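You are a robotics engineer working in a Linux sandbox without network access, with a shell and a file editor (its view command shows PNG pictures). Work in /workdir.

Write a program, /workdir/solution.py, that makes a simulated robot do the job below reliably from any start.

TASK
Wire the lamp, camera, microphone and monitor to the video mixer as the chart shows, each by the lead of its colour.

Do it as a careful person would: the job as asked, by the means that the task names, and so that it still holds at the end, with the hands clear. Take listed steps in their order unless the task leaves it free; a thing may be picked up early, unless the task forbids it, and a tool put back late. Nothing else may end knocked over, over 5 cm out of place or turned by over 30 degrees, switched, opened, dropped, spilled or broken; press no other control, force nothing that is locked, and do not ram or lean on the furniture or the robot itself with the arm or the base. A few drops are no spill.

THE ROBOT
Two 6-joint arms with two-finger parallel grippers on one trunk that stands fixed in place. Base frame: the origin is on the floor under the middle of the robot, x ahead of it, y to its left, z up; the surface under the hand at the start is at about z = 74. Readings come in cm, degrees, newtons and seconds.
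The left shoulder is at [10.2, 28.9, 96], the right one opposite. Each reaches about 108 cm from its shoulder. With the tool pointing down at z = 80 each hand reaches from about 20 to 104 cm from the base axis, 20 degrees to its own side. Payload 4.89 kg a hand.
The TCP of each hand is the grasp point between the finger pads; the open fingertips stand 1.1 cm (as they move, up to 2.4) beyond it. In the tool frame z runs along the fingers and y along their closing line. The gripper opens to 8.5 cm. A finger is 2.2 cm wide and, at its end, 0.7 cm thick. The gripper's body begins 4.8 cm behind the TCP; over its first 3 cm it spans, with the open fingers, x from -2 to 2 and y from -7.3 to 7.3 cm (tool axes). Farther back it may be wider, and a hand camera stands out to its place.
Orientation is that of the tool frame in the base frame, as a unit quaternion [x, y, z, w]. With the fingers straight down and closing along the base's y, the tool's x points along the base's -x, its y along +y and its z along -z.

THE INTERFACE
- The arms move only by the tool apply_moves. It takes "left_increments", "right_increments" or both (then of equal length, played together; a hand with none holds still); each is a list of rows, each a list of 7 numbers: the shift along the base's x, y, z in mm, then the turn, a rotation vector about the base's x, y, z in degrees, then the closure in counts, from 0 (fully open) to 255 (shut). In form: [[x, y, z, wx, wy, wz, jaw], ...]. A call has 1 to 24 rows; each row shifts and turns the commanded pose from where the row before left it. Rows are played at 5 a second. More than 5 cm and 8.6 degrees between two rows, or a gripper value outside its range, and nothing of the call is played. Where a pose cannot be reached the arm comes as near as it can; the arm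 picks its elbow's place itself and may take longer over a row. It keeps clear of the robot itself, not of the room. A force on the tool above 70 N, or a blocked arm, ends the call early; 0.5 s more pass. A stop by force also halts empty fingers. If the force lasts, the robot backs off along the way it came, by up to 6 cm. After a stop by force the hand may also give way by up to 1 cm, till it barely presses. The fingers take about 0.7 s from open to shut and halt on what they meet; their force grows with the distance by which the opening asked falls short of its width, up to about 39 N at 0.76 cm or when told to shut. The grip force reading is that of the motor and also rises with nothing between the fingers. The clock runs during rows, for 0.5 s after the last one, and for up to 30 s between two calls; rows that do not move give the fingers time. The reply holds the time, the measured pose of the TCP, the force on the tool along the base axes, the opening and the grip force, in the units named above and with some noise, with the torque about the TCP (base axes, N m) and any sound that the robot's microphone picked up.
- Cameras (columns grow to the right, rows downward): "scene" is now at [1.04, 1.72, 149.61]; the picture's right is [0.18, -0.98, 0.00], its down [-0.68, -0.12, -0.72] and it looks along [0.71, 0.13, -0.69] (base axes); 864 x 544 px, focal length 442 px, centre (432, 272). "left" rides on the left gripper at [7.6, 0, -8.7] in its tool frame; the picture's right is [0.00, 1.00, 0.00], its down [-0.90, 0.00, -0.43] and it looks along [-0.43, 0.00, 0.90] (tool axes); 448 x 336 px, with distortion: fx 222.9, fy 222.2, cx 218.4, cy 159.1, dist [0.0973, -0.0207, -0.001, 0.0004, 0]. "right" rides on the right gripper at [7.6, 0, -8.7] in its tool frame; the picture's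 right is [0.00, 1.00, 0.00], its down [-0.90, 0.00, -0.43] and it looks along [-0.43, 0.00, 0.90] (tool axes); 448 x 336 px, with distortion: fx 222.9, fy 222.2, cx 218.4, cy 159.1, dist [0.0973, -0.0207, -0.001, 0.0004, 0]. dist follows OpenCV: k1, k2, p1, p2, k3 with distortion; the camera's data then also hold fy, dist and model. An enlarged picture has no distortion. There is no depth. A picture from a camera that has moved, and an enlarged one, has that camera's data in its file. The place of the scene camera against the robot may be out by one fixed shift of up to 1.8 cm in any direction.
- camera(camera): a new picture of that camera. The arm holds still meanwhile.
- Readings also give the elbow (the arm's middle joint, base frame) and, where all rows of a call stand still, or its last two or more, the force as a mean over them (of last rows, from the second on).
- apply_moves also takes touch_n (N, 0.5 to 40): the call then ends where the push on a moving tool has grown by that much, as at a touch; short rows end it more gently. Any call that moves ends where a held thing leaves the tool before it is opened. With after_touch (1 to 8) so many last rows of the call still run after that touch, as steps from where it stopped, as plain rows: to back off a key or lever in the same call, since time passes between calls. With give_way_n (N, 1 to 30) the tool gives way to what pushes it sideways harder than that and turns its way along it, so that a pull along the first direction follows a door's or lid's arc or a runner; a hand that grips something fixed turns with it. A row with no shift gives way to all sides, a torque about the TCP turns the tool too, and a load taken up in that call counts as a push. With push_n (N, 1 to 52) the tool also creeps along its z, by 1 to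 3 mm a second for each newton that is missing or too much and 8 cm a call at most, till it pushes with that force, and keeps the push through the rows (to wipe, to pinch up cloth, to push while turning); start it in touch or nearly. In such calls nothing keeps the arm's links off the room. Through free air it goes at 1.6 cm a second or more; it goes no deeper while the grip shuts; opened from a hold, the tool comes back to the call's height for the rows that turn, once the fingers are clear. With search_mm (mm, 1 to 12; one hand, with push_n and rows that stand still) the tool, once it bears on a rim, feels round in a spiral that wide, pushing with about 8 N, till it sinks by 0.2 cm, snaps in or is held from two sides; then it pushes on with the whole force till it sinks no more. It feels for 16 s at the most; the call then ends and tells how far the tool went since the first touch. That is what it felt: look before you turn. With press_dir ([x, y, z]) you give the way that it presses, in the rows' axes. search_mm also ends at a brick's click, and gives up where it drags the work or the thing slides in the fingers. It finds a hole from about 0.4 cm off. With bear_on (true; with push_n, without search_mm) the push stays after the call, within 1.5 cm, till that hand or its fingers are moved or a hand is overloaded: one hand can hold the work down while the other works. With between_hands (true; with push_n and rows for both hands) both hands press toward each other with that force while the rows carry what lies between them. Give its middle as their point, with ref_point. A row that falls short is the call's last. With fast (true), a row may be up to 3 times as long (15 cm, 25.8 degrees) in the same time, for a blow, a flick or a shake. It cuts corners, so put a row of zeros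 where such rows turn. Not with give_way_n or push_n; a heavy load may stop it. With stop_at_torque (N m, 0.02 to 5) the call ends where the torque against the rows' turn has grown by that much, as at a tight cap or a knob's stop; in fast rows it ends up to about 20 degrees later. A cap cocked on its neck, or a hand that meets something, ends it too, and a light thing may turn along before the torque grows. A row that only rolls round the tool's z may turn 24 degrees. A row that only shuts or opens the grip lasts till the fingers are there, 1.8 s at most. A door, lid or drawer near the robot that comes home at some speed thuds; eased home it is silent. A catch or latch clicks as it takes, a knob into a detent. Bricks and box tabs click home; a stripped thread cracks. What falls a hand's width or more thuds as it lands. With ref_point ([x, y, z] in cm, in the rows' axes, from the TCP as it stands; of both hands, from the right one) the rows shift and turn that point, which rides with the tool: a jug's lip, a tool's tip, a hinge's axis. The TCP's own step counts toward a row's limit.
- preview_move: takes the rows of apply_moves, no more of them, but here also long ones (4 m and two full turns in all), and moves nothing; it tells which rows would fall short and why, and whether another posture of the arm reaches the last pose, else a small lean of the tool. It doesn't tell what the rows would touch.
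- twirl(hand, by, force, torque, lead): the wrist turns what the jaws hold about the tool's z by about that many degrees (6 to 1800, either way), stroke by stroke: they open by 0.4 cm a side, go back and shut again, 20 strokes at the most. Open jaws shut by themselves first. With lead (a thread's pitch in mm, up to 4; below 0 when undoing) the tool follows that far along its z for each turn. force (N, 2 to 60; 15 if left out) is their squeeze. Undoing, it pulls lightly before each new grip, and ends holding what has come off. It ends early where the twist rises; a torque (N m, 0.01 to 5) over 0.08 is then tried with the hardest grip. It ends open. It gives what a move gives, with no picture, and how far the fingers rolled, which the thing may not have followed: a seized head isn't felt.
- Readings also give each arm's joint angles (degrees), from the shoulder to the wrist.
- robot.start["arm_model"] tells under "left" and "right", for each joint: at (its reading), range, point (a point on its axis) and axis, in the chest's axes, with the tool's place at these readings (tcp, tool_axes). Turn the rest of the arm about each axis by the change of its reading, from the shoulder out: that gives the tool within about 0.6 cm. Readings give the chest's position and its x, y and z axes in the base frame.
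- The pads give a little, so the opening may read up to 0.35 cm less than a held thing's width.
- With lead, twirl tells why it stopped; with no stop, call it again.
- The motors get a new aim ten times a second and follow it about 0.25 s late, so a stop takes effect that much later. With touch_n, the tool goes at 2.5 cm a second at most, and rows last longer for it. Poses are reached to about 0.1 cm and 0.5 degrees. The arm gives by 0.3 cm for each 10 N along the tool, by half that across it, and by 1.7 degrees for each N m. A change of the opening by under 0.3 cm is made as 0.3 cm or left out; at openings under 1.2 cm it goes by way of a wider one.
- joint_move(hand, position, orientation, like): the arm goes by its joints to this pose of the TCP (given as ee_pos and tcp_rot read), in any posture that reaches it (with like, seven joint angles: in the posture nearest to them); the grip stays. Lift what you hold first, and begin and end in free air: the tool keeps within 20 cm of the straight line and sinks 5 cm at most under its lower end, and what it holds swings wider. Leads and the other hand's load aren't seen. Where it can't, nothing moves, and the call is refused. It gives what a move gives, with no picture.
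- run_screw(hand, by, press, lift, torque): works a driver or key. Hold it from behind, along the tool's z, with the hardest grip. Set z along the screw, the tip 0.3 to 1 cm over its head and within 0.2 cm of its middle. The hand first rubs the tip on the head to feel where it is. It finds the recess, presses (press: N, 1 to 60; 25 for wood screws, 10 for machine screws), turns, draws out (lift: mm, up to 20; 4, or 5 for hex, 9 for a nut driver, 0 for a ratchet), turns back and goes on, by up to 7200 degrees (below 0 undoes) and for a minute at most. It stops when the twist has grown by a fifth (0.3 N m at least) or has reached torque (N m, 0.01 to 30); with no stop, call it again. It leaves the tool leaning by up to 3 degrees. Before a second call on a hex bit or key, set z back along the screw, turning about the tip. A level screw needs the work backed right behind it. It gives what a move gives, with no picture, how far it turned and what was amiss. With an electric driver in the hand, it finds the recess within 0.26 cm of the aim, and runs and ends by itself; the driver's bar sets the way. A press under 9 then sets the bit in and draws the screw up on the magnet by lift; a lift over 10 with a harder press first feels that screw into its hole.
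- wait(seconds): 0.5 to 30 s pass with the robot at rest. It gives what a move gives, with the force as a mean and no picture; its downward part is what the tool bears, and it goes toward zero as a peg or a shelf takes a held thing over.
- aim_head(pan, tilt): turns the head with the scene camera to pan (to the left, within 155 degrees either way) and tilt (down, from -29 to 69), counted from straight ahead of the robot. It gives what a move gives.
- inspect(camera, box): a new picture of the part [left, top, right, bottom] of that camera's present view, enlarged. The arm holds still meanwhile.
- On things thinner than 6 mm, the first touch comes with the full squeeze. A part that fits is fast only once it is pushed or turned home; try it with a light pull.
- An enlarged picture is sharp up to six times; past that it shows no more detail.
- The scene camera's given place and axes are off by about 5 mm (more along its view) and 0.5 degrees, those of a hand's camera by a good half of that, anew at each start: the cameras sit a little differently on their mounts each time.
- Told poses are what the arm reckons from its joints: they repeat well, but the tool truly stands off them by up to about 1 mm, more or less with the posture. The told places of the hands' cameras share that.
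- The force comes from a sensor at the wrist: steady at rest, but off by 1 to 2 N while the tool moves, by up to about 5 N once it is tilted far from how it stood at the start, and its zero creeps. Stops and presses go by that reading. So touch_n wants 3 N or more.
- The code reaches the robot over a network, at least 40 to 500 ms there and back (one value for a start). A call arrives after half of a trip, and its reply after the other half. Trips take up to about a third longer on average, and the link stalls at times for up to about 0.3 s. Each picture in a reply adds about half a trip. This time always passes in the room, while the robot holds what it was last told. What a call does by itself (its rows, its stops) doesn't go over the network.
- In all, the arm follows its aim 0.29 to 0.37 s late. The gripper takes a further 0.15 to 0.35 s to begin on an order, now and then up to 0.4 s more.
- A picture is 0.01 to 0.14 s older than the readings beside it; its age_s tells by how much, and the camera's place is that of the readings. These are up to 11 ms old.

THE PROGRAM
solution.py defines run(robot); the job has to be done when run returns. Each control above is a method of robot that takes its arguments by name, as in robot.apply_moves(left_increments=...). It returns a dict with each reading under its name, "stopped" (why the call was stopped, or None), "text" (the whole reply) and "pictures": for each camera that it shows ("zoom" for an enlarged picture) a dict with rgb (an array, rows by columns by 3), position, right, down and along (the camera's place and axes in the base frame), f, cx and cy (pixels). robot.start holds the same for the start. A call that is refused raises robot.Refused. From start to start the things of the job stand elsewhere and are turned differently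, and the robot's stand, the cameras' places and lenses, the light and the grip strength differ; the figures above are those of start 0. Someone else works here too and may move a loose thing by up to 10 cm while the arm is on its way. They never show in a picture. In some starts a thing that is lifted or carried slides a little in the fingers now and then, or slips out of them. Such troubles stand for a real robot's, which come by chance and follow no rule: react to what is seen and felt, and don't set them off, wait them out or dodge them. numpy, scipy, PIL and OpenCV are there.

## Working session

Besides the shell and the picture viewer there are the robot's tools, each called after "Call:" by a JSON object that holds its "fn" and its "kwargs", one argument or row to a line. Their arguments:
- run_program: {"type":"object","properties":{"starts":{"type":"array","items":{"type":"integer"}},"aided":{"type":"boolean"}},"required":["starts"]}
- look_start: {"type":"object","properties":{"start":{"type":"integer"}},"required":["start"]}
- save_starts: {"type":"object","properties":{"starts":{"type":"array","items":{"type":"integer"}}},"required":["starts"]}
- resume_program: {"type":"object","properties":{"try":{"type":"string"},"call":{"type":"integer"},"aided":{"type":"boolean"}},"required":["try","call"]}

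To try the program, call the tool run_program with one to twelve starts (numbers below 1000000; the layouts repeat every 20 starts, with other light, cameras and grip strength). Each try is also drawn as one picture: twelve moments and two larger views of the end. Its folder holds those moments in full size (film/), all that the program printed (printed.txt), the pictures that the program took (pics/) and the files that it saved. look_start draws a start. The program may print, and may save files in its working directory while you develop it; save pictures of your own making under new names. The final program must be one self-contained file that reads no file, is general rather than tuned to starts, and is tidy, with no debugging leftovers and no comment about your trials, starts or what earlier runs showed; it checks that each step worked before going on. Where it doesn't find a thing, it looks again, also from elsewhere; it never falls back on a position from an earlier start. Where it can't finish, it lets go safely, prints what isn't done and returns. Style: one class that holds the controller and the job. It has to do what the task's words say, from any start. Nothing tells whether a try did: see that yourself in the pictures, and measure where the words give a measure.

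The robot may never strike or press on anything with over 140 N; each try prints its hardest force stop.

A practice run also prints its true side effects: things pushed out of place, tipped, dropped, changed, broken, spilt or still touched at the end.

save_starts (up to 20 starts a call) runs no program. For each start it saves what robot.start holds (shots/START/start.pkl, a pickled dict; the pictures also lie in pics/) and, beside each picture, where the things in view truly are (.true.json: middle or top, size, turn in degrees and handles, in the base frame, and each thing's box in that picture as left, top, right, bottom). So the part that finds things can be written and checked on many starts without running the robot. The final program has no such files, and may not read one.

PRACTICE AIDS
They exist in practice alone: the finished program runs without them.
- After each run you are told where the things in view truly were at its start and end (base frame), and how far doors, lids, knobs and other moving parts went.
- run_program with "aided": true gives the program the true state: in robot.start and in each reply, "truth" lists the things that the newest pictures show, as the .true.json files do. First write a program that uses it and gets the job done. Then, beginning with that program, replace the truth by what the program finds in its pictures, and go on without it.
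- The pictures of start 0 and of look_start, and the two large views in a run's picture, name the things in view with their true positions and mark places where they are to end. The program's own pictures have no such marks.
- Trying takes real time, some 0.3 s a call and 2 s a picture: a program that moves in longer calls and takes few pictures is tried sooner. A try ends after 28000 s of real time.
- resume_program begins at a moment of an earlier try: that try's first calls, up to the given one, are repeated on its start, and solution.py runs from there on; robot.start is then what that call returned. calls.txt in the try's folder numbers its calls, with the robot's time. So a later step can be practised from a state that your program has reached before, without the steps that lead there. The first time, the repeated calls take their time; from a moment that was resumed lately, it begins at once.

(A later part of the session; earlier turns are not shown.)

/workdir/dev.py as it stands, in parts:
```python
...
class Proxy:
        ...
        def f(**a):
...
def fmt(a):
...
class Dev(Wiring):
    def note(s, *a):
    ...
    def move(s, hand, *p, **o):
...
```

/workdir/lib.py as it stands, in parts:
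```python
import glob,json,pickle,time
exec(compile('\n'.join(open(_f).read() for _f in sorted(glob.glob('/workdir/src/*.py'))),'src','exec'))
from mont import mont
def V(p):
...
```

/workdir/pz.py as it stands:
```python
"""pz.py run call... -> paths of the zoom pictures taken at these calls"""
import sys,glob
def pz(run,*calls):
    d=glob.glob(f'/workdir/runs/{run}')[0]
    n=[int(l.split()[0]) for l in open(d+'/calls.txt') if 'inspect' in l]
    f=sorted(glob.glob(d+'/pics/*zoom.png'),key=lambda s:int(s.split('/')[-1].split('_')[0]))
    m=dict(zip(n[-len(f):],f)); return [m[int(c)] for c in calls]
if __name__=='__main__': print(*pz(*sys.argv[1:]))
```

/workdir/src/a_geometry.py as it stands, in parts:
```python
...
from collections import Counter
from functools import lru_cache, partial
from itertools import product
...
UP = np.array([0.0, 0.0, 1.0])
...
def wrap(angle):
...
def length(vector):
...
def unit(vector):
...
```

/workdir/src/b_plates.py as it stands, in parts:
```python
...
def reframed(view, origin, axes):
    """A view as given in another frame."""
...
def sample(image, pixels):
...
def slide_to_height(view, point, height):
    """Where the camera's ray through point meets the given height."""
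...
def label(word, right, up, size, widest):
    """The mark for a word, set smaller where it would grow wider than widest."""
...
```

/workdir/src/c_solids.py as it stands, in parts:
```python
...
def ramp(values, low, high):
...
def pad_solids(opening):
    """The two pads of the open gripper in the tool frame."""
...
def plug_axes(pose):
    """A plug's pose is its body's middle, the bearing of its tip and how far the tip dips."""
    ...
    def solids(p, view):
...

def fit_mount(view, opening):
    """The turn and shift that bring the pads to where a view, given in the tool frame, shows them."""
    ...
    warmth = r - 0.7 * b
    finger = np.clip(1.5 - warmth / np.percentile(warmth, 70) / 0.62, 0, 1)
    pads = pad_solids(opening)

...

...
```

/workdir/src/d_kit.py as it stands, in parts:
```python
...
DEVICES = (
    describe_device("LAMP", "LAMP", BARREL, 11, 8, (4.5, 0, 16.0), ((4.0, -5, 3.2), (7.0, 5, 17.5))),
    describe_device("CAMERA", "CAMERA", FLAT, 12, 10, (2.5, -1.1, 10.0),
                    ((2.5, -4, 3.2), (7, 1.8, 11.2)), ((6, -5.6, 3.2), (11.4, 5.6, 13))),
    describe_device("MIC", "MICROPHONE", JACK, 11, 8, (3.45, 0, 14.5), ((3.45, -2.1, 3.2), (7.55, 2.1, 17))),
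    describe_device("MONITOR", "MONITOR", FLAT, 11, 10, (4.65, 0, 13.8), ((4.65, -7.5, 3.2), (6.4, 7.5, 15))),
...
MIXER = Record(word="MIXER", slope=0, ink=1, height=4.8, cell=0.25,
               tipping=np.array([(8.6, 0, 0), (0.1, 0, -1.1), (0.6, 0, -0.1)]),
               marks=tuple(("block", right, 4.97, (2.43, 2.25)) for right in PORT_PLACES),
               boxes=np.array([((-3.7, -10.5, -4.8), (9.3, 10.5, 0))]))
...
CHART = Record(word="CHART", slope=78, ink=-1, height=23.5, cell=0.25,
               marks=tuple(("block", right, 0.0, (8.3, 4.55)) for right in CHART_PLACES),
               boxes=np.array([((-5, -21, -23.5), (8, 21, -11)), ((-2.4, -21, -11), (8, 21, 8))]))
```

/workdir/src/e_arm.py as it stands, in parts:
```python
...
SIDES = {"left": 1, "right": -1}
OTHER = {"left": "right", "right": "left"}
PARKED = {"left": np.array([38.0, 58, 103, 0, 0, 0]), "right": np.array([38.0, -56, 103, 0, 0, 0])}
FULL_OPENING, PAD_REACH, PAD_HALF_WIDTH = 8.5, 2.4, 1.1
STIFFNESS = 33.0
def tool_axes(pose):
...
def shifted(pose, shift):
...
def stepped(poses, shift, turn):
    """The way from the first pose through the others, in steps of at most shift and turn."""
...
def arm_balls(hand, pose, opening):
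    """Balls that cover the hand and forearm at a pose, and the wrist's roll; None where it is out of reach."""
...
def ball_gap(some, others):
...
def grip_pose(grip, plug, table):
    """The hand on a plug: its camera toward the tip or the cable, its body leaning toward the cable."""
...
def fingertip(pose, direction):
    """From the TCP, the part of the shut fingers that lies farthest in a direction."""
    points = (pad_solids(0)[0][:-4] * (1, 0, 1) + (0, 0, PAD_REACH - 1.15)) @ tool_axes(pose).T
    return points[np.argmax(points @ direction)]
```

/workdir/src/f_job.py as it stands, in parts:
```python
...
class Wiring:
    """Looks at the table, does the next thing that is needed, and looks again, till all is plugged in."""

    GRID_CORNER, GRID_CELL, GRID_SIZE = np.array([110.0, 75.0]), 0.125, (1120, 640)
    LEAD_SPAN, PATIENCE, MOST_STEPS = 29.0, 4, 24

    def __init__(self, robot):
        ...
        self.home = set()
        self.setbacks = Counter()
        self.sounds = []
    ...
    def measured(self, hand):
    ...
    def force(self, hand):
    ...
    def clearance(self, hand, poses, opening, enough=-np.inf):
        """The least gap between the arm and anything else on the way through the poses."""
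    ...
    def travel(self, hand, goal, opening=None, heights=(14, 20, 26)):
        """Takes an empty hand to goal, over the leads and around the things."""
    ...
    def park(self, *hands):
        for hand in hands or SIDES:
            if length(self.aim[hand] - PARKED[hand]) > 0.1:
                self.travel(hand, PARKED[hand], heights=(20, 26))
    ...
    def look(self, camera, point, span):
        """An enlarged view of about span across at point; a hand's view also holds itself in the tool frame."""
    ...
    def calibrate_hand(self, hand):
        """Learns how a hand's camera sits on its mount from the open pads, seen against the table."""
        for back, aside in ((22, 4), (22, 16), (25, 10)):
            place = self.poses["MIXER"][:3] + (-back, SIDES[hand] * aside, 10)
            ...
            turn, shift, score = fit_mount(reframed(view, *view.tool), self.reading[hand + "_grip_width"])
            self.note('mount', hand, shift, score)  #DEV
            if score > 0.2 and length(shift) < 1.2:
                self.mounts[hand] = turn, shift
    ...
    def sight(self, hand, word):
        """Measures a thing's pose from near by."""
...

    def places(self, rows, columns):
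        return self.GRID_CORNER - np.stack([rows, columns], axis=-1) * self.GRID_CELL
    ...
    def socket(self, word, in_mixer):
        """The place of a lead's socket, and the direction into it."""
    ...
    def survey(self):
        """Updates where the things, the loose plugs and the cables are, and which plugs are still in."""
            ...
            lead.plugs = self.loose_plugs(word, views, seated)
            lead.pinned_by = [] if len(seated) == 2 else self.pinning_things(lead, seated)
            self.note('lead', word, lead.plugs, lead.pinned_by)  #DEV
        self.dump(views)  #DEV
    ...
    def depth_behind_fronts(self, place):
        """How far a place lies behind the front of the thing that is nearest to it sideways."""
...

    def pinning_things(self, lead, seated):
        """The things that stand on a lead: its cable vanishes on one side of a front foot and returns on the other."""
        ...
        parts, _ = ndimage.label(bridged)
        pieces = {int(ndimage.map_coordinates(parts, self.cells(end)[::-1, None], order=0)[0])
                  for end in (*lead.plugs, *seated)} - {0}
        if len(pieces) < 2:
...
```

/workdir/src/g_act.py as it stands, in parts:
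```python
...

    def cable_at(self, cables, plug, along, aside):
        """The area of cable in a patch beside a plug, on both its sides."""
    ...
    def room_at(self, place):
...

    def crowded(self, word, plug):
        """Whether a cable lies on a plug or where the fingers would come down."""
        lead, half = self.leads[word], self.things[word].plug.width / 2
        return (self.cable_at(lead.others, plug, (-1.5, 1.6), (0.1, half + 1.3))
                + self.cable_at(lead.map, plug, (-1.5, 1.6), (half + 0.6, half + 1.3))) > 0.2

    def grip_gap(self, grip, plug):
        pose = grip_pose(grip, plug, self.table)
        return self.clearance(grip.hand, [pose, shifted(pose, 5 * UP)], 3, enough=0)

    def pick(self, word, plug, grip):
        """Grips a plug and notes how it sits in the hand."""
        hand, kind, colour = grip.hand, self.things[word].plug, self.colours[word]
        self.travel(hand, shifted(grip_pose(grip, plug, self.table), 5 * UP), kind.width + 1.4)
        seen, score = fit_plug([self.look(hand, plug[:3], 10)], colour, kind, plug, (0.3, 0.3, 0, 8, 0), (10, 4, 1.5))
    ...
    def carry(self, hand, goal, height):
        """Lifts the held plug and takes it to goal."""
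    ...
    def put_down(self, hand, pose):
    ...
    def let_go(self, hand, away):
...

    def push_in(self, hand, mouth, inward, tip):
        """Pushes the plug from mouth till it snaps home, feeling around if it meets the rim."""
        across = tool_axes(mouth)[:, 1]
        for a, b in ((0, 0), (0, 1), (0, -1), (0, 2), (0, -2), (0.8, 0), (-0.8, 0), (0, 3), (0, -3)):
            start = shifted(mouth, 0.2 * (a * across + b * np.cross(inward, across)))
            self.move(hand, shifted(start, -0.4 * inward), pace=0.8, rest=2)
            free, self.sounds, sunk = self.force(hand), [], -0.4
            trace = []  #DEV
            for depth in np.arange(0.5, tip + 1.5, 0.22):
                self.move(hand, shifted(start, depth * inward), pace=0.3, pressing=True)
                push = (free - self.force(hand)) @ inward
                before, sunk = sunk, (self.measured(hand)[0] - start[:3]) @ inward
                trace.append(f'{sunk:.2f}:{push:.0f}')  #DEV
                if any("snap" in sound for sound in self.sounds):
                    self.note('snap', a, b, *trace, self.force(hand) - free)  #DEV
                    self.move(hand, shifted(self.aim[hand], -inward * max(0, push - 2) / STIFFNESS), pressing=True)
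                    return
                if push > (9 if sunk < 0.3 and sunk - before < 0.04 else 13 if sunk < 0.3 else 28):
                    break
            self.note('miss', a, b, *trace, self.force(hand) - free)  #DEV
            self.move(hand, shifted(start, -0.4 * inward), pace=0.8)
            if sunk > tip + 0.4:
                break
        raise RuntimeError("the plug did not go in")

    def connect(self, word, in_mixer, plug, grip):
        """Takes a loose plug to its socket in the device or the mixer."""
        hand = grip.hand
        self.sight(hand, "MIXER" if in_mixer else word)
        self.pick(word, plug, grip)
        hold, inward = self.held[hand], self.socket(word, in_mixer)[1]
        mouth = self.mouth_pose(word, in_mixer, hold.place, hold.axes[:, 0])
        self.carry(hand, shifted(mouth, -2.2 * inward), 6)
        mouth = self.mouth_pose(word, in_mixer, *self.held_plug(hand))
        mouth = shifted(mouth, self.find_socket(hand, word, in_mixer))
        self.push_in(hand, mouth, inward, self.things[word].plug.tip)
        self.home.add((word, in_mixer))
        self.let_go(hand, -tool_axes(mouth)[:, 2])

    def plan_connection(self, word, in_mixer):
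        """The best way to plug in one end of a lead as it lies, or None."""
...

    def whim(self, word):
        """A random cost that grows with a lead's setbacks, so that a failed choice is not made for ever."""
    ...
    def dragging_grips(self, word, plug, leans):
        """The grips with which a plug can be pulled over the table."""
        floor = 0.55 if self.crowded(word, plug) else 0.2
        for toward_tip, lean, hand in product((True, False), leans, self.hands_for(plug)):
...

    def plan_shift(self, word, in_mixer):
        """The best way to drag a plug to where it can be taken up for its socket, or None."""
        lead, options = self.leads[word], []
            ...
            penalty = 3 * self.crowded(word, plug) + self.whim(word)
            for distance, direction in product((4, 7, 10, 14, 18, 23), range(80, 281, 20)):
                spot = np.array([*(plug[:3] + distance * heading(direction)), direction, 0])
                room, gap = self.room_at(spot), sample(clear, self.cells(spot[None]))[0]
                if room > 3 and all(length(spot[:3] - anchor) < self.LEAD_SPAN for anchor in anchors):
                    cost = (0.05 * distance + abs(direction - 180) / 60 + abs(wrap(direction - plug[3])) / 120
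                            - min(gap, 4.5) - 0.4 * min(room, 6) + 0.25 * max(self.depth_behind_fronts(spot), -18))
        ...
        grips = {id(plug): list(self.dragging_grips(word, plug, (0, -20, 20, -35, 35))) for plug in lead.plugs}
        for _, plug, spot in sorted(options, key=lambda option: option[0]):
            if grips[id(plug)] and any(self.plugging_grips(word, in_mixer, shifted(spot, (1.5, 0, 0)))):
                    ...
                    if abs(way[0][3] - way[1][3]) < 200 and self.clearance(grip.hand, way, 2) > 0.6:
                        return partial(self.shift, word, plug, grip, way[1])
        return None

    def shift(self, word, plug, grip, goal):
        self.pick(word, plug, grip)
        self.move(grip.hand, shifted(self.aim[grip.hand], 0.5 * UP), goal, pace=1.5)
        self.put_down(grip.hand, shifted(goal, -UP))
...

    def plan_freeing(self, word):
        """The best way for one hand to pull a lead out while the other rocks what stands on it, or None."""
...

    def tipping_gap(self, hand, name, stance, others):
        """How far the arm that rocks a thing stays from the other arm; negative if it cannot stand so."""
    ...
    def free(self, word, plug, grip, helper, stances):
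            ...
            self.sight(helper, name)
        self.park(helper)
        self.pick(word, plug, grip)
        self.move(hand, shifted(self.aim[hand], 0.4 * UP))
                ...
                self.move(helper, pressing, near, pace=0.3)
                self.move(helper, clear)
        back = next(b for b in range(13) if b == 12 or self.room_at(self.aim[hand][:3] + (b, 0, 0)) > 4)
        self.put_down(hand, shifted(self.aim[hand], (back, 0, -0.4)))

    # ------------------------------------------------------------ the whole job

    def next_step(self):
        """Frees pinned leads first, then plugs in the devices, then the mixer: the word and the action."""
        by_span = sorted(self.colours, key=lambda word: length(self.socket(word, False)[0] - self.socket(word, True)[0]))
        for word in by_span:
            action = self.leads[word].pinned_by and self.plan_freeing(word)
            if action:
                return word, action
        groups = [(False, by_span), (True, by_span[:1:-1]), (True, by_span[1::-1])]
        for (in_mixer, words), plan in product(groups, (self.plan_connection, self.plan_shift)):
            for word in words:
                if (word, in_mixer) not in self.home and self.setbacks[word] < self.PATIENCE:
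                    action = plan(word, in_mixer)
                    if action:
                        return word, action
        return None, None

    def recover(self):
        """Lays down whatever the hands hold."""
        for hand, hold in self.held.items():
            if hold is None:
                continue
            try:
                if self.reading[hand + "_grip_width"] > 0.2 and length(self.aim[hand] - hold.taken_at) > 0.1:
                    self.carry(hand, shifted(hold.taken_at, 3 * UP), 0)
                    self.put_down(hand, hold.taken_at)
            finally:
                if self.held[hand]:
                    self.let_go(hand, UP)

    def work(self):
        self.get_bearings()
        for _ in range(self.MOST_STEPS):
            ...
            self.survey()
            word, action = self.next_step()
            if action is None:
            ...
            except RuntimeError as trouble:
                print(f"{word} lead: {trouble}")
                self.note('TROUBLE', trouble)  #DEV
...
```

View /workdir/my/a.png

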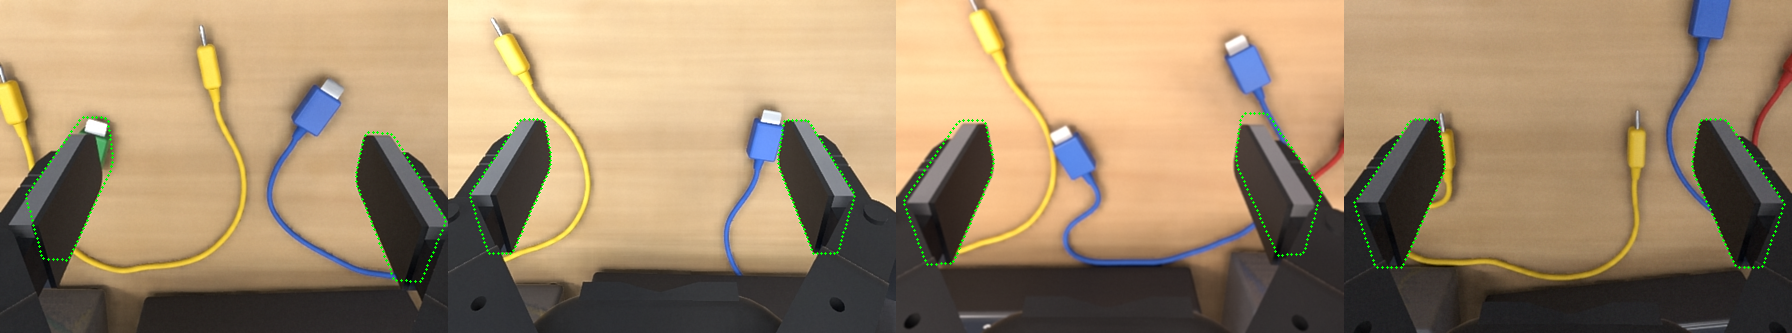

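```bash
cd /workdir; cat > ed.py <<'E'
def edit(name,*pairs):
    p='/workdir/src/'+name+'.py'; s=open(p).read()
    for pr in pairs:
        if len(pr)==2:
            assert s.count(pr[0])>=1,(name,pr[0]); s=s.replace(*pr)
        else:
            i=s.index(pr[0]); j=s.index(pr[1],i) if pr[1] else len(s); s=s[:i]+pr[2]+s[j:]
    open(p,'w').write(s)
E
python - <<'E'
from ed import edit
edit('c_solids',('def fit_mount','    pads = pad_solids(opening)','''def fit_mount(views, opening):
    """The turn and shift that bring the pads to where like views over different ground, in the tool frame, show them."""
    warmths = [view.rgb[..., 0] - 0.7 * view.rgb[..., 2] for view in views]
    finger = 1 - ramp(np.max([warmth / np.percentile(warmth, 70) for warmth in warmths], axis=0), 0.31, 0.93)
    view = views[0]
'''))
edit('d_kit',("[(8.6, 0, 0), (0.1, 0, -1.1), (0.6, 0, -0.1)]","[(8.85, 0, 0), (0.2, 0, -2.4), (0.85, 0, -0.1)]"))
edit('e_arm',('    points = (pad_solids(0)',None,'''    points = np.vstack([pad[pad[:, 2] > 0] for pad in pad_solids(0)]) + (0, 0, PAD_REACH - 1.15)
    points = points @ tool_axes(pose).T
    reach = points @ unit(direction)
    return points[reach > reach.max() - 0.05].mean(axis=0)

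'''))
edit('f_job',('        for back, aside in ((22, 4)','            self.note(\'mount\'','''        views = []
        for back, aside in ((22, 16), (20, 11), (24, 6), (22, 1), (26, 13)):
            place = self.poses["MIXER"][:3] + (-back, SIDES[hand] * aside, 10)
            self.travel(hand, np.array([*place, 0, -12, 0]), FULL_OPENING)
            view = self.look(hand, place, 14)
            views.append(reframed(view, *view.tool))
            if len(views) < 3:
                continue
            turn, shift, score = fit_mount(views, self.reading[hand + "_grip_width"])
'''),("score > 0.2 and length(shift) < 1.2","score > 0.27 and length(shift) < 2"),
("self.note('mount', hand, shift, score)","self.note('mount', hand, shift, score, Rotation.from_matrix(turn).magnitude() * 57.3)"),
("LEAD_SPAN, PATIENCE, MOST_STEPS = 29.0, 4, 24","LEAD_SPAN, PATIENCE, MOST_STEPS = 31.0, 6, 36"),
("self.setbacks = Counter()","self.setbacks, self.shifts, self.freeings = Counter(), Counter(), Counter()"),
('        for hand in hands or SIDES:\n','        for hand in hands or sorted(SIDES, key=lambda hand: self.aim[hand][0]):\n'),
('''            lead.pinned_by = [] if''','''            lead.uncovered = self.uncovered_lengths(lead)
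            lead.pinned_by = [] if'''),
('    def pinning_things','''    def uncovered_lengths(self, lead):
        """For each loose plug, about how much of its cable shows before something lies across it."""
        parts, _ = ndimage.label(lead.map > 0.35, np.ones((3, 3)))
        return [np.sum(parts == self.cell_value(parts, plug)) * self.GRID_CELL ** 2 / 0.65 - 8 for plug in lead.plugs]

    def pinning_things'''),
('''{int(ndimage.map_coordinates(parts, self.cells(end)[::-1, None], order=0)[0])
                  for end in''','{self.cell_value(parts, end) for end in'),
('    def places(','''    def cell_value(self, grid, place):
        return ndimage.map_coordinates(grid, self.cells(place)[::-1, None], order=0)[0]

    def places('''),
("lead.plugs, lead.pinned_by)","lead.plugs, lead.uncovered, lead.pinned_by)"))
edit('g_act',('    def cable_at','    def grip_gap','''    def crowded(self, word, plug):
        """Whether a cable lies on a plug or where the fingers would come down."""
        lead, kind = self.leads[word], self.things[word].plug
        patch = np.array(list(product(np.arange(-1.2, 1.5, 0.2), np.linspace(-1, 1, 21) * (kind.width / 2 + 1.1), [0])))
        cells = self.cells(plug[:3] + patch @ plug_axes(plug).T)
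        body = [slide_to_height(self.cameras["scene"], corner, self.table + 0.3)
                for corner in np.vstack(kind.solids[:2]) @ plug_axes(plug).T + plug[:3]]
        hull = cv2.convexHull(np.float32(self.cells(body)))
        beside = np.array([cv2.pointPolygonTest(hull, tuple(cell), True) * self.GRID_CELL < -0.25 for cell in cells])
        return np.sum((sample(lead.others, cells) > 0.4) | (beside & (sample(lead.map, cells) > 0.4))) > 5

'''),
("kind.width + 1.4)","kind.width + 0.8)"),
("self.room_at(spot), sample(clear, self.cells(spot[None]))[0]","self.cell_value(self.room, spot), self.cell_value(clear, spot)"),
("self.room_at(self.aim","self.cell_value(self.room, self.aim"),
('    def push_in','    def connect','''    def push_in(self, hand, mouth, inward, tip):
        """Pushes the plug from mouth till it snaps home, feeling around if it meets the rim."""
        across = tool_axes(mouth)[:, 1]
        for a, b in ((0, 0), (0, 2), (0, -2), (0, 4), (0, -4), (1.6, 0), (-1.6, 0), (0, 6), (0, -6)):
            start = shifted(mouth, 0.1 * (a * across + b * np.cross(inward, across)))
            self.move(hand, shifted(start, -0.4 * inward), pace=0.8, rest=2)
            self.note('try', a, b)  #DEV
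            if self.push(hand, start, inward, tip):
                return
            sunk = (self.measured(hand)[0] - start[:3]) @ inward
            self.move(hand, shifted(start, -0.4 * inward), pace=0.8, rest=1)
            if sunk > tip:
                break
        raise RuntimeError("the plug did not go in")

    def push(self, hand, start, inward, tip):
        """One push, giving way sideways but bearing down a little so that the thing stays put; True at the snap."""
        free, sunk, aside, self.sounds = self.force(hand), -0.4, np.zeros(3), []
        trace = []  #DEV
        for depth in np.arange(0.5, tip + 1.8, 0.22):
            self.move(hand, shifted(start, depth * inward + aside), pace=0.3, pressing=True)
            felt = self.force(hand) - free
            push = -felt @ inward
            before, sunk = sunk, (self.measured(hand)[0] - start[:3]) @ inward
            trace.append(f'{sunk:.2f}:{push:.0f}')  #DEV
            if any("snap" in sound for sound in self.sounds):
                self.note('snap', *trace, felt, aside)  #DEV
                self.move(hand, shifted(self.aim[hand], -inward * max(0, push - 2) / STIFFNESS), pressing=True)
                return True
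            on_rim = sunk < 0.2 or (sunk < 0.45 and sunk - before < 0.03)
            if push > (8 if on_rim else 28) or sunk > tip + 0.35:
                break
            if not on_rim:
                sideways = felt - 3 * UP
                aside += np.clip((sideways - inward * (sideways @ inward)) / 60, -0.08, 0.08)
        self.note('miss', *trace, felt, aside)  #DEV
        return False

'''),
('    def plan_connection','    def whim','''    def plan_connections(self, word, in_mixer):
        """The ways to plug in one end of a lead as it lies, with their costs."""
        lead, place = self.leads[word], self.socket(word, in_mixer)[0]
        for plug, other, uncovered in zip(lead.plugs, lead.plugs[::-1], lead.uncovered):
            crowded = self.crowded(word, plug)
            if crowded and self.shifts[word] < 2:
                continue
            for rank, grip in enumerate(self.plugging_grips(word, in_mixer, plug)):
                loops = grip_pose(grip, plug, self.table)[3] * (other[1] - plug[1]) > 0
                cost = (0.5 * rank + 0.6 * loops + 0.05 * length(plug[:3] - place) + 0.08 * max(0, 22 - uncovered)
                        + 0.25 * max(0, 11 - self.cell_value(self.room, other)) + 3 * crowded)
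                yield cost + self.whim(word), partial(self.connect, word, in_mixer, plug, grip)

'''),
('''        hand = grip.hand
        self.sight(hand, "MIXER" if''','''        hand, self.shifts[word] = grip.hand, 0
        self.sight(hand, "MIXER" if'''),
('''    def plan_shift(self, word, in_mixer):
        """The best way to drag a plug to where it can be taken up for its socket, or None."""''','''    def plan_shifts(self, word, in_mixer):
        """The best way, if any, to drag a plug to where it can be taken up for its socket, with its cost."""'''),
("abs(wrap(direction - plug[3])) / 120","abs(wrap(direction - plug[3])) / 80"),
("(4, 7, 10, 14, 18, 23)","(5, 8, 11, 14, 18, 23)"),
("for _, plug, spot in sorted(","for cost, plug, spot in sorted("),
('''                        return partial(self.shift, word, plug, grip, way[1])
        return None
''','''                        return [(cost, partial(self.shift, word, plug, grip, way[1]))]
        return []
'''),
('''grip, goal):
''','''grip, goal):
        self.shifts[word] += 1
'''),
("floor = 0.55 if","floor = 0.5 if"),
('    def plan_freeing','    def tipping_gap','''    def plan_freeings(self, word):
        """The ways for one hand to pull a lead out while the other rocks what stands on it, with their costs."""
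        lead = self.leads[word]
        for plug in lead.plugs:
            names = sorted(lead.pinned_by, key=lambda name: abs(self.poses[name][1] - plug[1])
                           - self.things[name].boxes[0, 1, 1])
            for grip in self.dragging_grips(word, plug, (-20, -35, -48, 0, 30)):
                pose = grip_pose(grip, plug, self.table)
                goal = grip_pose(grip, np.array([plug[0] - 18, *plug[1:3], 180, 0]), self.table)
                if abs(goal[3] - pose[3]) > 150 or self.clearance(grip.hand, [pose, goal], 2) < 0.5:
                    continue
                balls = arm_balls(grip.hand, pose, 2)[0]
                merits, stances = zip(*(self.tipping_stance(OTHER[grip.hand], name, balls) for name in names))
                if all(stances):
                    cost = (2 * self.crowded(word, plug) + (not grip.toward_tip) + 0.02 * abs(grip.lean + 20)
                            - min(merits) - 0.05 * self.depth_behind_fronts(plug))
                    yield cost + self.whim(word), partial(self.free, word, plug, grip, stances)

'''),
('    def tipping_gap','        self.park(helper)','''    def tipping_stance(self, hand, name, others):
        """The best way to hold the hand that rocks a thing, clear of the other arm's balls, and its merit."""
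        best = -np.inf, None
        for turn, lean in product((0, -20, 20, -40, 40, -60, 60), (20, 8, 32) if name == "MIXER" else (20, 5, 35, 50, 65)):
            poses = self.tipping_poses(name, turn, lean)
            if arm_balls(hand, poses[-1], 0) is not None and self.clearance(hand, poses[:2], 0) > 0.3:
                gap = ball_gap(arm_balls(hand, poses[0], 0)[0], others) - 2.5
                merit = min(gap, 3.0) - 0.02 * abs(turn) - 0.02 * abs(lean - 20)
                if gap > 0 and merit > best[0]:
                    best = merit, (name, turn, lean)
        return best

    def free(self, word, plug, grip, stances):
        """Draws a lead out from under the things on it, rocking each back in turn."""
        hand, helper = grip.hand, OTHER[grip.hand]
        self.freeings[word] += 1
        for name, *_ in stances:
            self.sight(helper, name)
'''),
('''                self.move(helper, clear)
''','''                self.move(helper, clear)
            if not came:
                break
'''),
("        back = next(","        self.park(helper)\n        back = next("),
('    def next_step','    def work','''    def next_step(self):
        """Pinned leads are freed first; then come the devices, the mixer's far leads and its near ones."""
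        words = sorted((word for word in self.colours if self.setbacks[word] < self.PATIENCE),
                       key=lambda word: abs(self.ports[word]))
        pinned = [word for word in words if self.leads[word].pinned_by and self.freeings[word] < 4]
        loose = [word for word in words if word not in pinned]
        stages = [(self.plan_freeings, pinned)]
        for in_mixer, group in ((False, loose), (False, pinned), (True, words[2:]), (True, words[:2])):
            waiting = [word for word in group if (word, in_mixer) not in self.home]
            stages += [(partial(plan, in_mixer=in_mixer), waiting) for plan in (self.plan_connections, self.plan_shifts)]
        for plan, group in stages:
            options = [(cost + 0.15 * abs(self.ports[word]), action) for word in group for cost, action in plan(word)]
            if options:
                return min(options, key=lambda option: option[0])[1]
        return None

    def recover(self):
        """Lays whatever a hand holds back on the table."""
        for hand, hold in self.held.items():
            if hold is None:
                continue
            with suppress(RuntimeError):
                self.park(OTHER[hand])
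            with suppress(RuntimeError):
                if self.reading[hand + "_grip_width"] > 0.3 and length(self.aim[hand] - hold.taken_at) > 0.1:
                    self.carry(hand, shifted(hold.taken_at, 3 * UP), 0)
                    self.put_down(hand, hold.taken_at)
            if self.held[hand]:
                self.let_go(hand, UP)

'''),
("word, action = self.next_step()","action = self.next_step()"),
('''                print(f"{word} lead''','''                word = action.args[0]
                print(f"{word} lead'''))
edit('a_geometry',("from functools","from contextlib import suppress\nfrom functools"))
E
cat > plan.py <<'E'
from lib import *
from pz import pz
import sys
exec(open('dev.py').read().split('class Dev')[0])
def load(run,call=None,quiet=True):
    d=glob.glob(f'runs/{run}')[0]; f=sorted(glob.glob(d+'/state*'))[0] if call is None else f'{d}/state_{int(call):04d}.pkl'; call=int(f[-8:-4])
    w=Wiring.__new__(Wiring); w.shifts=Counter(); w.freeings=Counter(); vars(w).update(pickle.load(open(f,'rb'))); w.things={t.word:t for t in (CHART,MIXER,*DEVICES)}
    n=[int(l.split()[0]) for l in open(d+'/calls.txt') if 'inspect' in l and int(l.split()[0])>call][:2]
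    w.views=[V(f) for f in pz(run,*n)]; T=Rotation.from_rotvec(w.scene_error[3:],degrees=True).as_matrix()
    for v in w.views: v.position=v.position+w.scene_error[:3]; v.axes=v.axes@T; v.matrix=v.matrix@T
    it=iter(w.views); w.look=lambda *a:next(it); w.park=lambda:0; w.dump=lambda v:0; w.aim=dict(PARKED)
    w.note=lambda *a:quiet or print(*map(fmt,a)); w.survey(); return w
if __name__=='__main__':
    for a in sys.argv[1:]:
        w=load(*a.split(':')); t=time.time(); s=w.next_step()
        print(a,round(time.time()-t,1),s and s.func.__name__,s and fmt(s.args),[(k[:3],np.round(l.uncovered).tolist(),[int(w.crowded(k,p)) for p in l.plugs]) for k,l in w.leads.items()])
E
ls runs/019_start300/state* | sed -n 2p; python plan.py 019_start300 019_start300:$(ls runs/019_start300/state* | sed -n 2p | grep -o '[0-9]*.pkl' | cut -c1-4) 019_start301 019_start303 019_start307 019_start309 019_start309:275 015_start210:74
```

```text
runs/019_start300/state_0048.pkl
019_start300 0.7 free (CAMERA, [78.04 25.51 74.59 201.32 0], <right True -48 0.20>, ((CAMERA, 0, 5))) [('LAM', [18.0, 9.0], [0, 0]), ('CAM', [7.0, 16.0], [0, 0]), ('MIC', [40.0, 40.0], [0, 0]), ('MON', [38.0, 38.0], [0, 0])]
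019_start300:0048 0.4 free (LAMP, [79.24 46.85 74.59 157.86 0], <left True -20 0.20>, ((CAMERA, 40, 50))) [('LAM', [17.0, 9.0], [0, 0]), ('CAM', [18.0, 14.0], [0, 0]), ('MIC', [40.0, 40.0], [0, 0]), ('MON', [38.0, 38.0], [0, 0])]Traceback (most recent call last):
  File "/workdir/plan.py", line 15, in <module>
    w=load(*a.split(':')); t=time.time(); s=w.next_step()
                                            ~~~~~~~~~~~^^
  File "src", line 1260, in next_step
  File "src", line 1196, in plan_freeings
  File "src", line 1196, in <genexpr>
  File "src", line 1208, in tipping_stance
TypeError: 'NoneType' object is not subscriptable
```

```bash
cd /workdir; python - <<'E'
from ed import edit
edit('f_job',("for pose in stepped(poses, 2.5, 12) if len(poses) > 1 else poses:","for pose in (poses[0], *stepped(poses, 2.5, 12)):"),("/ 0.65 - 8","/ 0.78 - 7"))
E
python plan.py 019_start301 019_start303 019_start307 019_start309 019_start309:275 015_start210:74 | cut -c1-280; python build.py stop=600
```

```text
019_start301 2.6 free (CAMERA, [64.9 8.39 74.63 170.29 0], <right True -20 0.20>, ((MIXER, 0, 20), (CAMERA, 0, 5))) [('LAM', [31.0, 31.0], [0, 0]), ('CAM', [8.0, 6.0], [0, 0]), ('MIC', [32.0, 32.0], [0, 0]), ('MON', [17.0, 8.0], [0, 0])]
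019_start303 0.6 free (LAMP, [63.84 33.68 74.6 172.98 0], <right True -20 0.20>, ((LAMP, 0, 5))) [('LAM', [9.0, 7.0], [0, 0]), ('CAM', [37.0, 37.0], [0, 0]), ('MIC', [18.0, 5.0], [0, 0]), ('MON', [35.0, 35.0], [0, 0])]
019_start307 2.6 free (MIC, [68.23 -1.16 74.58 181.07 0], <left True -20 0.20>, ((MIXER, 0, 8), (MIC, 0, 20))) [('LAM', [34.0, 34.0], [0, 0]), ('CAM', [11.0, 14.0], [0, 0]), ('MIC', [3.0, 3.0], [0, 0]), ('MON', [33.0, 33.0], [0, 0])]
019_start309 0.0 connect (MIC, False, [57.28 1.68 74.56 201.26 0], <right False 20 0.15>) [('LAM', [33.0, 33.0], [0, 0]), ('CAM', [37.0, 37.0], [0, 1]), ('MIC', [33.0, 33.0], [0, 0]), ('MON', [37.0, 37.0], [0, 0])]
019_start309:275 0.1 shift (MONITOR, [54 -17.4 74.56 494.11 0], <right True 0 0.50>, [55.91 -6.57 77.86 -100 0 0]) [('LAM', [], []), ('CAM', [42.0], [1]), ('MIC', [35.0], [0]), ('MON', [40.0], [1])]
015_start210:74 0.0 connect (MONITOR, False, [63.9 -32.88 74.64 203.89 0], <right False 12 0.15>) [('LAM', [28.0, 28.0], [0, 0]), ('CAM', [8.0, 18.0], [0, 0]), ('MIC', [3.0], [0]), ('MON', [39.0, 39.0], [0, 0])]
```

Call:
{"fn": "run_program", "kwargs": {
  "starts": [320,321,323,324,327,329,331,334]
}}

```text
start 320: the program ran to its end; ended at 642 s after 279 calls; force stops 0; side effects: none; picture: runs/022_start320/film.png
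truly, at the start (base frame, cm): red lead middle [85.6, 35.9, 74.4]; red plug middle [79.4, 46.6, 74.6], turned -107.0 degrees; red plug middle [72.9, 31.3, 74.6], turned -104.0 degrees; blue lead middle [85.8, 35.5, 74.3]; blue plug middle [73.9, 39.4, 74.6], turned -77.0 degrees; blue plug middle [78.1, 25.4, 74.6], turned -69.0 degrees; yellow lead middle [82.7, 13.1, 74.3]; yellow plug middle [72.9, 5.3, 74.6], turned -85.0 degrees; yellow plug middle [71.7, 19.2, 74.6], turned -85.0 degrees; green lead middle [78.7, -7.6, 74.3]; green plug middle [68.1, -13.9, 74.6], turned -94.0 degrees; green plug middle [69.0, 0.1, 74.6], turned -94.0 degrees; field monitor middle [91.5, -19.0, 83.0], turned -90.0 degrees; desk microphone middle [91.5, -7.0, 84.0], turned -90.0 degrees; video camera middle [91.0, 29.1, 82.1], turned -87.0 degrees
truly, at the end (base frame, cm): red lead middle [87.4, 29.0, 79.4]; red plug middle [92.1, 18.3, 80.3], turned -96.0 degrees; red plug middle [91.9, 41.7, 77.0], turned 108.0 degrees; blue lead middle [85.3, 27.1, 79.7]; blue plug middle [91.7, 14.3, 80.3], turned -96.0 degrees; blue plug middle [85.3, 33.0, 77.0], turned 73.0 degrees; yellow lead middle [87.9, 2.1, 80.3]; yellow plug middle [84.7, -7.0, 77.0], turned 90.0 degrees; yellow plug middle [90.8, 6.4, 80.1], turned -97.0 degrees; green lead middle [86.2, -11.0, 79.8]; green plug middle [84.4, -19.0, 77.0], turned 90.0 degrees; green plug middle [90.3, 2.4, 80.4], turned -97.0 degrees
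truly, parts that move: brown carton right bottom flap turns from 90 (shut) to 0 (open) degrees: -0 at the start, -0 to -0 on the way, -0 at the end
All four leads are plugged in.

start 321: the program ran to its end; ended at 498 s after 279 calls; force stops 0; side effects: none; picture: runs/022_start321/film.png
truly, at the start (base frame, cm): red lead middle [70.2, 40.0, 74.3]; red plug middle [58.9, 44.9, 74.6], turned -79.0 degrees; red plug middle [61.5, 31.2, 74.6], turned -79.0 degrees; blue lead middle [76.2, 13.5, 74.3]; blue plug middle [67.3, 22.2, 74.6], turned -100.0 degrees; blue plug middle [64.9, 8.4, 74.6], turned -100.0 degrees; yellow lead middle [70.6, -12.4, 74.3]; yellow plug middle [64.0, -23.1, 74.6], turned -66.0 degrees; yellow plug middle [58.1, -10.3, 74.6], turned -66.0 degrees; green lead middle [66.8, -27.3, 74.3]; green plug middle [57.2, -35.1, 74.6], turned -85.0 degrees; green plug middle [56.1, -21.1, 74.6], turned -85.0 degrees; desk microphone middle [84.0, -11.9, 84.0], turned -90.0 degrees; field monitor middle [86.3, -26.4, 83.0], turned -104.0 degrees; video mixer middle [83.8, 5.0, 76.4], turned -91.0 degrees; video camera middle [81.8, 23.4, 82.1], turned -91.0 degrees
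truly, at the end (base frame, cm): red lead middle [77.3, 24.0, 79.7]; red plug middle [76.9, 35.9, 77.0], turned 101.0 degrees; red plug middle [81.1, 13.0, 80.3], turned -90.0 degrees; blue lead middle [77.4, 14.4, 80.3]; blue plug middle [81.0, 9.1, 80.4], turned -91.0 degrees; blue plug middle [74.1, 23.3, 77.0], turned 92.0 degrees; yellow lead middle [79.3, -3.2, 81.6]; yellow plug middle [77.2, -11.9, 77.0], turned 90.0 degrees; yellow plug middle [80.9, 1.0, 80.1], turned -91.0 degrees; green lead middle [78.6, -10.7, 79.2]; green plug middle [79.5, -24.7, 77.0], turned 76.0 degrees; green plug middle [80.8, -2.9, 80.4], turned -91.0 degrees; brown carton right bottom flap middle [61.5, 81.5, 74.6], turned to -0.0 degrees (shut 90.0, open 0.0)
truly, parts that move: brown carton right bottom flap turns from 90 (shut) to 0 (open) degrees: -0 at the start, -0 to -0 on the way, -0 at the end
All four leads are plugged in.

start 323: the program ran to its end; ended at 588 s after 300 calls; force stops 0; side effects: none; picture: runs/022_start323/film.png
truly, at the start (base frame, cm): red lead middle [74.8, 39.3, 74.3]; red plug middle [65.5, 47.5, 74.6], turned -97.0 degrees; red plug middle [63.8, 33.6, 74.6], turned -97.0 degrees; blue lead middle [71.9, 13.8, 74.4]; blue plug middle [68.2, 19.6, 74.6], turned -122.0 degrees; blue plug middle [60.9, 7.7, 74.6], turned -122.0 degrees; yellow lead middle [69.1, -4.5, 74.3]; yellow plug middle [60.2, -13.4, 74.6], turned -79.0 degrees; yellow plug middle [57.5, 0.4, 74.6], turned -79.0 degrees; green lead middle [70.3, -20.0, 74.4]; green plug middle [59.9, -21.5, 74.6], turned -107.0 degrees; green plug middle [64.1, -8.2, 74.6], turned -107.0 degrees; video lamp middle [81.0, 38.4, 84.3], turned -81.0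 degrees; desk microphone middle [81.5, -12.0, 84.0], turned -90.0 degrees; field monitor middle [80.1, -24.4, 83.0], turned -92.0 degrees; video camera middle [81.9, 24.0, 82.0], turned -92.0 degrees
truly, at the end (base frame, cm): red lead middle [74.7, 23.4, 78.3]; red plug middle [74.1, 37.3, 77.0], turned 100.0 degrees; red plug middle [79.4, 13.7, 80.3], turned -88.0 degrees; blue lead middle [76.9, 15.9, 79.8]; blue plug middle [74.3, 24.3, 76.9], turned 90.0 degrees; blue plug middle [79.6, 9.7, 80.4], turned -87.0 degrees; yellow lead middle [75.9, -6.2, 78.5]; yellow plug middle [80.0, 1.7, 80.1], turned -88.0 degrees; yellow plug middle [74.7, -12.0, 77.0], turned 90.0 degrees; green lead middle [74.3, -13.0, 78.5]; green plug middle [73.0, -24.2, 76.9], turned 87.0 degrees; green plug middle [80.1, -2.3, 80.3], turned -88.0 degrees; brown carton right bottom flap middle [61.5, 81.5, 74.6], turned to -0.0 degrees (shut 90.0, open 0.0)
truly, parts that move: brown carton right bottom flap turns from 90 (shut) to 0 (open) degrees: -0 at the start, -0 to -0 on the way, -0 at the end; brown carton back bottom flap turns from 90 (shut) to 0 (open) degrees: 0 at the start, 0 to 0 on the way, 0 at the end; brown carton right wall turns from 90 (shut) to 0 (open) degrees: 2 at the start, 2 to 2 on the way, 2 at the end
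LAMP lead: no clear way for the left hand
LAMP lead: no clear way for the left hand
All four leads are plugged in.

start 324: the program ran to its end; ended at 507 s after 286 calls; force stops 0; side effects: none; picture: runs/022_start324/film.png
truly, at the start (base frame, cm): red lead middle [72.8, 41.9, 74.3]; red plug middle [61.9, 47.8, 74.6], turned -84.0 degrees; red plug middle [63.4, 33.9, 74.6], turned -84.0 degrees; blue lead middle [76.8, 14.9, 74.3]; blue plug middle [66.7, 22.1, 74.6], turned -91.0 degrees; blue plug middle [66.5, 8.1, 74.6], turned -91.0 degrees; yellow lead middle [73.3, 2.9, 74.4]; yellow plug middle [66.6, 0.7, 74.6], turned -89.0 degrees; yellow plug middle [66.2, 14.7, 74.6], turned -89.0 degrees; green lead middle [75.5, -23.2, 74.5]; green plug middle [71.3, -28.4, 74.6], turned -88.0 degrees; green plug middle [70.8, -14.4, 74.6], turned -88.0 degrees; field monitor middle [81.5, -24.0, 83.0], turned -90.0 degrees; desk microphone middle [81.7, -11.5, 84.0], turned -94.0 degrees; video camera middle [82.1, 23.5, 82.1], turned -87.0 degrees
truly, at the end (base frame, cm): red lead middle [77.2, 24.9, 79.4]; red plug middle [78.3, 36.6, 77.0], turned 91.0 degrees; red plug middle [79.5, 13.5, 80.3], turned -90.0 degrees; blue lead middle [76.7, 14.1, 81.8]; blue plug middle [74.5, 23.0, 77.0], turned 96.0 degrees; blue plug middle [79.5, 9.5, 80.3], turned -90.0 degrees; yellow lead middle [75.7, -4.1, 78.9]; yellow plug middle [75.0, -11.1, 77.0], turned 86.0 degrees; yellow plug middle [79.5, 1.5, 80.1], turned -90.0 degrees; green lead middle [75.8, -11.1, 80.5]; green plug middle [74.4, -24.0, 77.0], turned 89.0 degrees; green plug middle [79.5, -2.5, 80.4], turned -90.0 degrees; brown carton right bottom flap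 middle [61.5, 81.5, 74.6], turned to -0.0 degrees (shut 90.0, open 0.0)
truly, parts that move: brown carton right bottom flap turns from 90 (shut) to 0 (open) degrees: -0 at the start, -0 to -0 on the way, -0 at the end
CAMERA lead: the left hand fell short
All four leads are plugged in.

start 327: the program ran to its end; ended at 670 s after 420 calls; force stops 0; side effects: none; picture: runs/022_start327/film.png
truly, at the start (base frame, cm): red lead middle [72.8, 25.1, 74.4]; red plug middle [67.6, 36.1, 74.6], turned -119.0 degrees; red plug middle [60.3, 24.2, 74.6], turned -120.0 degrees; blue lead middle [74.4, 22.4, 74.3]; blue plug middle [64.6, 30.3, 74.6], turned -96.0 degrees; blue plug middle [63.8, 16.3, 74.6], turned -95.0 degrees; yellow lead middle [78.5, -7.9, 74.3]; yellow plug middle [68.3, -15.2, 74.6], turned -89.0 degrees; yellow plug middle [67.9, -1.2, 74.6], turned -89.0 degrees; green lead middle [64.9, -31.4, 74.3]; green plug middle [54.9, -38.7, 74.6], turned -88.0 degrees; green plug middle [54.5, -24.7, 74.6], turned -88.0 degrees; field monitor middle [81.5, -29.0, 83.0], turned -90.0 degrees; desk microphone middle [81.5, -17.1, 84.0], turned -90.0 degrees; video camera middle [86.1, 18.5, 82.0], turned -93.0 degrees; video lamp middle [83.4, 32.6, 84.2], turned -75.0 degrees
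truly, at the end (base frame, cm): red lead middle [79.6, 15.1, 78.6]; red plug middle [77.1, 28.8, 77.0], turned 124.0 degrees; red plug middle [79.7, 8.5, 80.3], turned -89.0 degrees; blue lead middle [76.0, 17.6, 79.5]; blue plug middle [79.6, 4.5, 80.3], turned -90.0 degrees; blue plug middle [78.5, 19.1, 77.0], turned 83.0 degrees; yellow lead middle [72.4, -11.6, 76.9]; yellow plug middle [66.5, -10.2, 75.3], turned -30.0 degrees; yellow plug middle [74.8, -17.0, 77.0], turned 90.0 degrees; green lead middle [74.2, -15.0, 77.9]; green plug middle [74.4, -28.9, 77.0], turned 88.0 degrees; green plug middle [79.6, -7.5, 80.4], turned -90.0 degrees; brown carton right bottom flap middle [61.5, 76.5, 74.6], turned to -0.0 degrees (shut 90.0, open 0.0); brown carton back bottom flap middle [61.1, 80.0, 75.3], turned to 0.0 degrees (shut 90.0, open 0.0)
truly, parts that move: brown carton right bottom flap turns from 90 (shut) to 0 (open) degrees: -0 at the start, -0 to -0 on the way, -0 at the end; brown carton back bottom flap turns from 90 (shut) to 0 (open) degrees: 0 at the start, 0 to 0 on the way, 0 at the end
MIC lead: the plug did not go in
MIC lead: the plug did not go in
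MIC lead: the yellow plug is not where it was seen
MIC lead: the yellow plug is not where it was seen
MIC lead: the yellow plug is not where it was seen
MIC lead: the yellow plug is not where it was seen
Not plugged in: MIC lead at the mixer

start 329: the program ran to its end; ended at 403 s after 245 calls; force stops 0; side effects: none; picture: runs/022_start329/film.png
truly, at the start (base frame, cm): red lead middle [74.5, 33.7, 74.3]; red plug middle [70.4, 40.4, 74.6], turned -119.0 degrees; red plug middle [63.5, 28.2, 74.6], turned -119.0 degrees; blue lead middle [71.5, 15.5, 74.3]; blue plug middle [59.6, 19.5, 74.6], turned -61.0 degrees; blue plug middle [66.3, 7.2, 74.6], turned -61.0 degrees; yellow lead middle [69.2, -1.5, 74.3]; yellow plug middle [62.0, -11.7, 74.6], turned -68.0 degrees; yellow plug middle [56.8, 1.3, 74.6], turned -68.0 degrees; green lead middle [69.3, -27.5, 74.3]; green plug middle [59.4, -34.9, 74.6], turned -88.0 degrees; green plug middle [58.8, -20.9, 74.6], turned -88.0 degrees; field monitor middle [81.5, -24.0, 83.0], turned -90.0 degrees; desk microphone middle [81.4, -11.3, 84.0], turned -86.0 degrees; video camera middle [80.8, 24.2, 82.0], turned -92.0 degrees; video lamp middle [84.7, 37.4, 84.2], turned -92.0 degrees
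truly, at the end (base frame, cm): red lead middle [75.7, 28.0, 80.1]; red plug middle [79.7, 14.0, 80.3], turned -89.0 degrees; red plug middle [77.6, 37.4, 77.0], turned 94.0 degrees; blue lead middle [74.9, 18.0, 78.9]; blue plug middle [79.7, 10.0, 80.3], turned -88.0 degrees; blue plug middle [73.3, 24.4, 77.0], turned 88.0 degrees; yellow lead middle [75.7, -5.8, 78.4]; yellow plug middle [79.8, 2.0, 80.1], turned -89.0 degrees; yellow plug middle [74.6, -11.8, 77.0], turned 94.0 degrees; green lead middle [74.6, -10.2, 78.0]; green plug middle [74.4, -23.9, 77.0], turned 89.0 degrees; green plug middle [79.9, -2.0, 80.4], turned -89.0 degrees; brown carton right bottom flap middle [61.5, 81.5, 74.6], turned to -0.0 degrees (shut 90.0, open 0.0)
truly, parts that move: brown carton right bottom flap turns from 90 (shut) to 0 (open) degrees: -0 at the start, -0 to -0 on the way, -0 at the end
All four leads are plugged in.

start 331: the program ran to its end; ended at 24 s after 21 calls; force stops 0; side effects: none; picture: runs/022_start331/film.png
truly, at the start (base frame, cm): red lead middle [75.7, 36.3, 74.3]; red plug middle [71.9, 45.9, 74.6], turned -117.0 degrees; red plug middle [65.5, 33.4, 74.6], turned -117.0 degrees; blue lead middle [68.6, 23.7, 74.3]; blue plug middle [58.7, 32.7, 74.6], turned -91.0 degrees; blue plug middle [58.5, 18.7, 74.6], turned -91.0 degrees; yellow lead middle [75.1, -15.3, 75.0]; yellow plug middle [65.3, -23.6, 74.6], turned -120.0 degrees; yellow plug middle [72.3, -11.5, 74.6], turned -120.0 degrees; green lead middle [73.0, -24.1, 74.3]; green plug middle [68.0, -30.7, 74.6], turned -70.0 degrees; green plug middle [63.1, -17.6, 74.6], turned -70.0 degrees; video lamp middle [83.3, 36.6, 84.2], turned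 -94.0 degrees; video camera middle [83.2, 23.8, 82.0], turned -89.0 degrees; field monitor middle [80.7, -24.5, 83.0], turned -86.0 degrees; desk microphone middle [83.3, -11.7, 84.0], turned -91.0 degrees
truly, at the end (base frame, cm): red lead middle [75.7, 36.3, 74.3]; red plug middle [71.9, 45.9, 74.6], turned -117.0 degrees; red plug middle [65.5, 33.4, 74.6], turned -117.0 degrees; blue lead middle [68.6, 23.7, 74.3]; blue plug middle [58.7, 32.7, 74.6], turned -91.0 degrees; blue plug middle [58.5, 18.7, 74.6], turned -91.0 degrees; yellow lead middle [75.1, -15.3, 75.0]; yellow plug middle [65.3, -23.6, 74.6], turned -120.0 degrees; yellow plug middle [72.3, -11.5, 74.6], turned -120.0 degrees; green lead middle [73.0, -24.1, 74.3]; green plug middle [68.0, -30.7, 74.6], turned -70.0 degrees; green plug middle [63.1, -17.6, 74.6], turned -70.0 degrees
truly, parts that move: brown carton right bottom flap turns from 90 (shut) to 0 (open) degrees: -0 at the start, -0 to -0 on the way, -0 at the end
Stopped: not found: MONITOR
Not plugged in: LAMP lead at the device, LAMP lead at the mixer, CAMERA lead at the device, CAMERA lead at the mixer, MIC lead at the device, MIC lead at the mixer, MONITOR lead at the device, MONITOR lead at the mixer

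start 334: the program ran to its end; ended at 502 s after 280 calls; force stops 0; side effects: none; picture: runs/022_start334/film.png
truly, at the start (base frame, cm): red lead middle [72.0, 41.3, 74.3]; red plug middle [59.8, 43.8, 74.6], turned -67.0 degrees; red plug middle [65.3, 30.9, 74.6], turned -67.0 degrees; blue lead middle [73.7, 15.3, 74.4]; blue plug middle [68.3, 21.4, 74.6], turned -88.0 degrees; blue plug middle [68.9, 7.4, 74.6], turned -88.0 degrees; yellow lead middle [74.2, -5.7, 74.4]; yellow plug middle [65.5, -14.3, 74.6], turned -102.0 degrees; yellow plug middle [68.3, -0.6, 74.6], turned -102.0 degrees; green lead middle [76.7, -27.0, 74.3]; green plug middle [65.8, -32.8, 74.6], turned -96.0 degrees; green plug middle [67.3, -18.9, 74.6], turned -96.0 degrees; video camera middle [79.6, 23.6, 82.0], turned -86.0 degrees; video lamp middle [83.2, 37.2, 84.3], turned -85.0 degrees; field monitor middle [82.0, -24.7, 83.1], turned -92.0 degrees; video mixer middle [82.5, 5.5, 76.4], turned -90.0 degrees
truly, at the end (base frame, cm): red lead middle [75.6, 27.1, 82.0]; red plug middle [79.6, 13.5, 80.3], turned -89.0 degrees; red plug middle [76.2, 36.5, 77.0], turned 96.0 degrees; blue lead middle [71.7, 17.7, 80.3]; blue plug middle [79.6, 9.5, 80.4], turned -90.0 degrees; blue plug middle [72.1, 23.1, 77.0], turned 94.0 degrees; yellow lead middle [79.4, -8.3, 79.4]; yellow plug middle [79.6, 1.5, 80.1], turned -90.0 degrees; yellow plug middle [79.9, -11.1, 77.0], turned 88.0 degrees; green lead middle [78.3, -13.6, 80.6]; green plug middle [74.8, -24.5, 77.0], turned 89.0 degrees; green plug middle [79.6, -2.5, 80.3], turned -90.0 degrees
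truly, parts that move: brown carton right bottom flap turns from 90 (shut) to 0 (open) degrees: -0 at the start, -0 to -0 on the way, -0 at the end
MIC lead: the plug did not go in
All four leads are plugged in.
```

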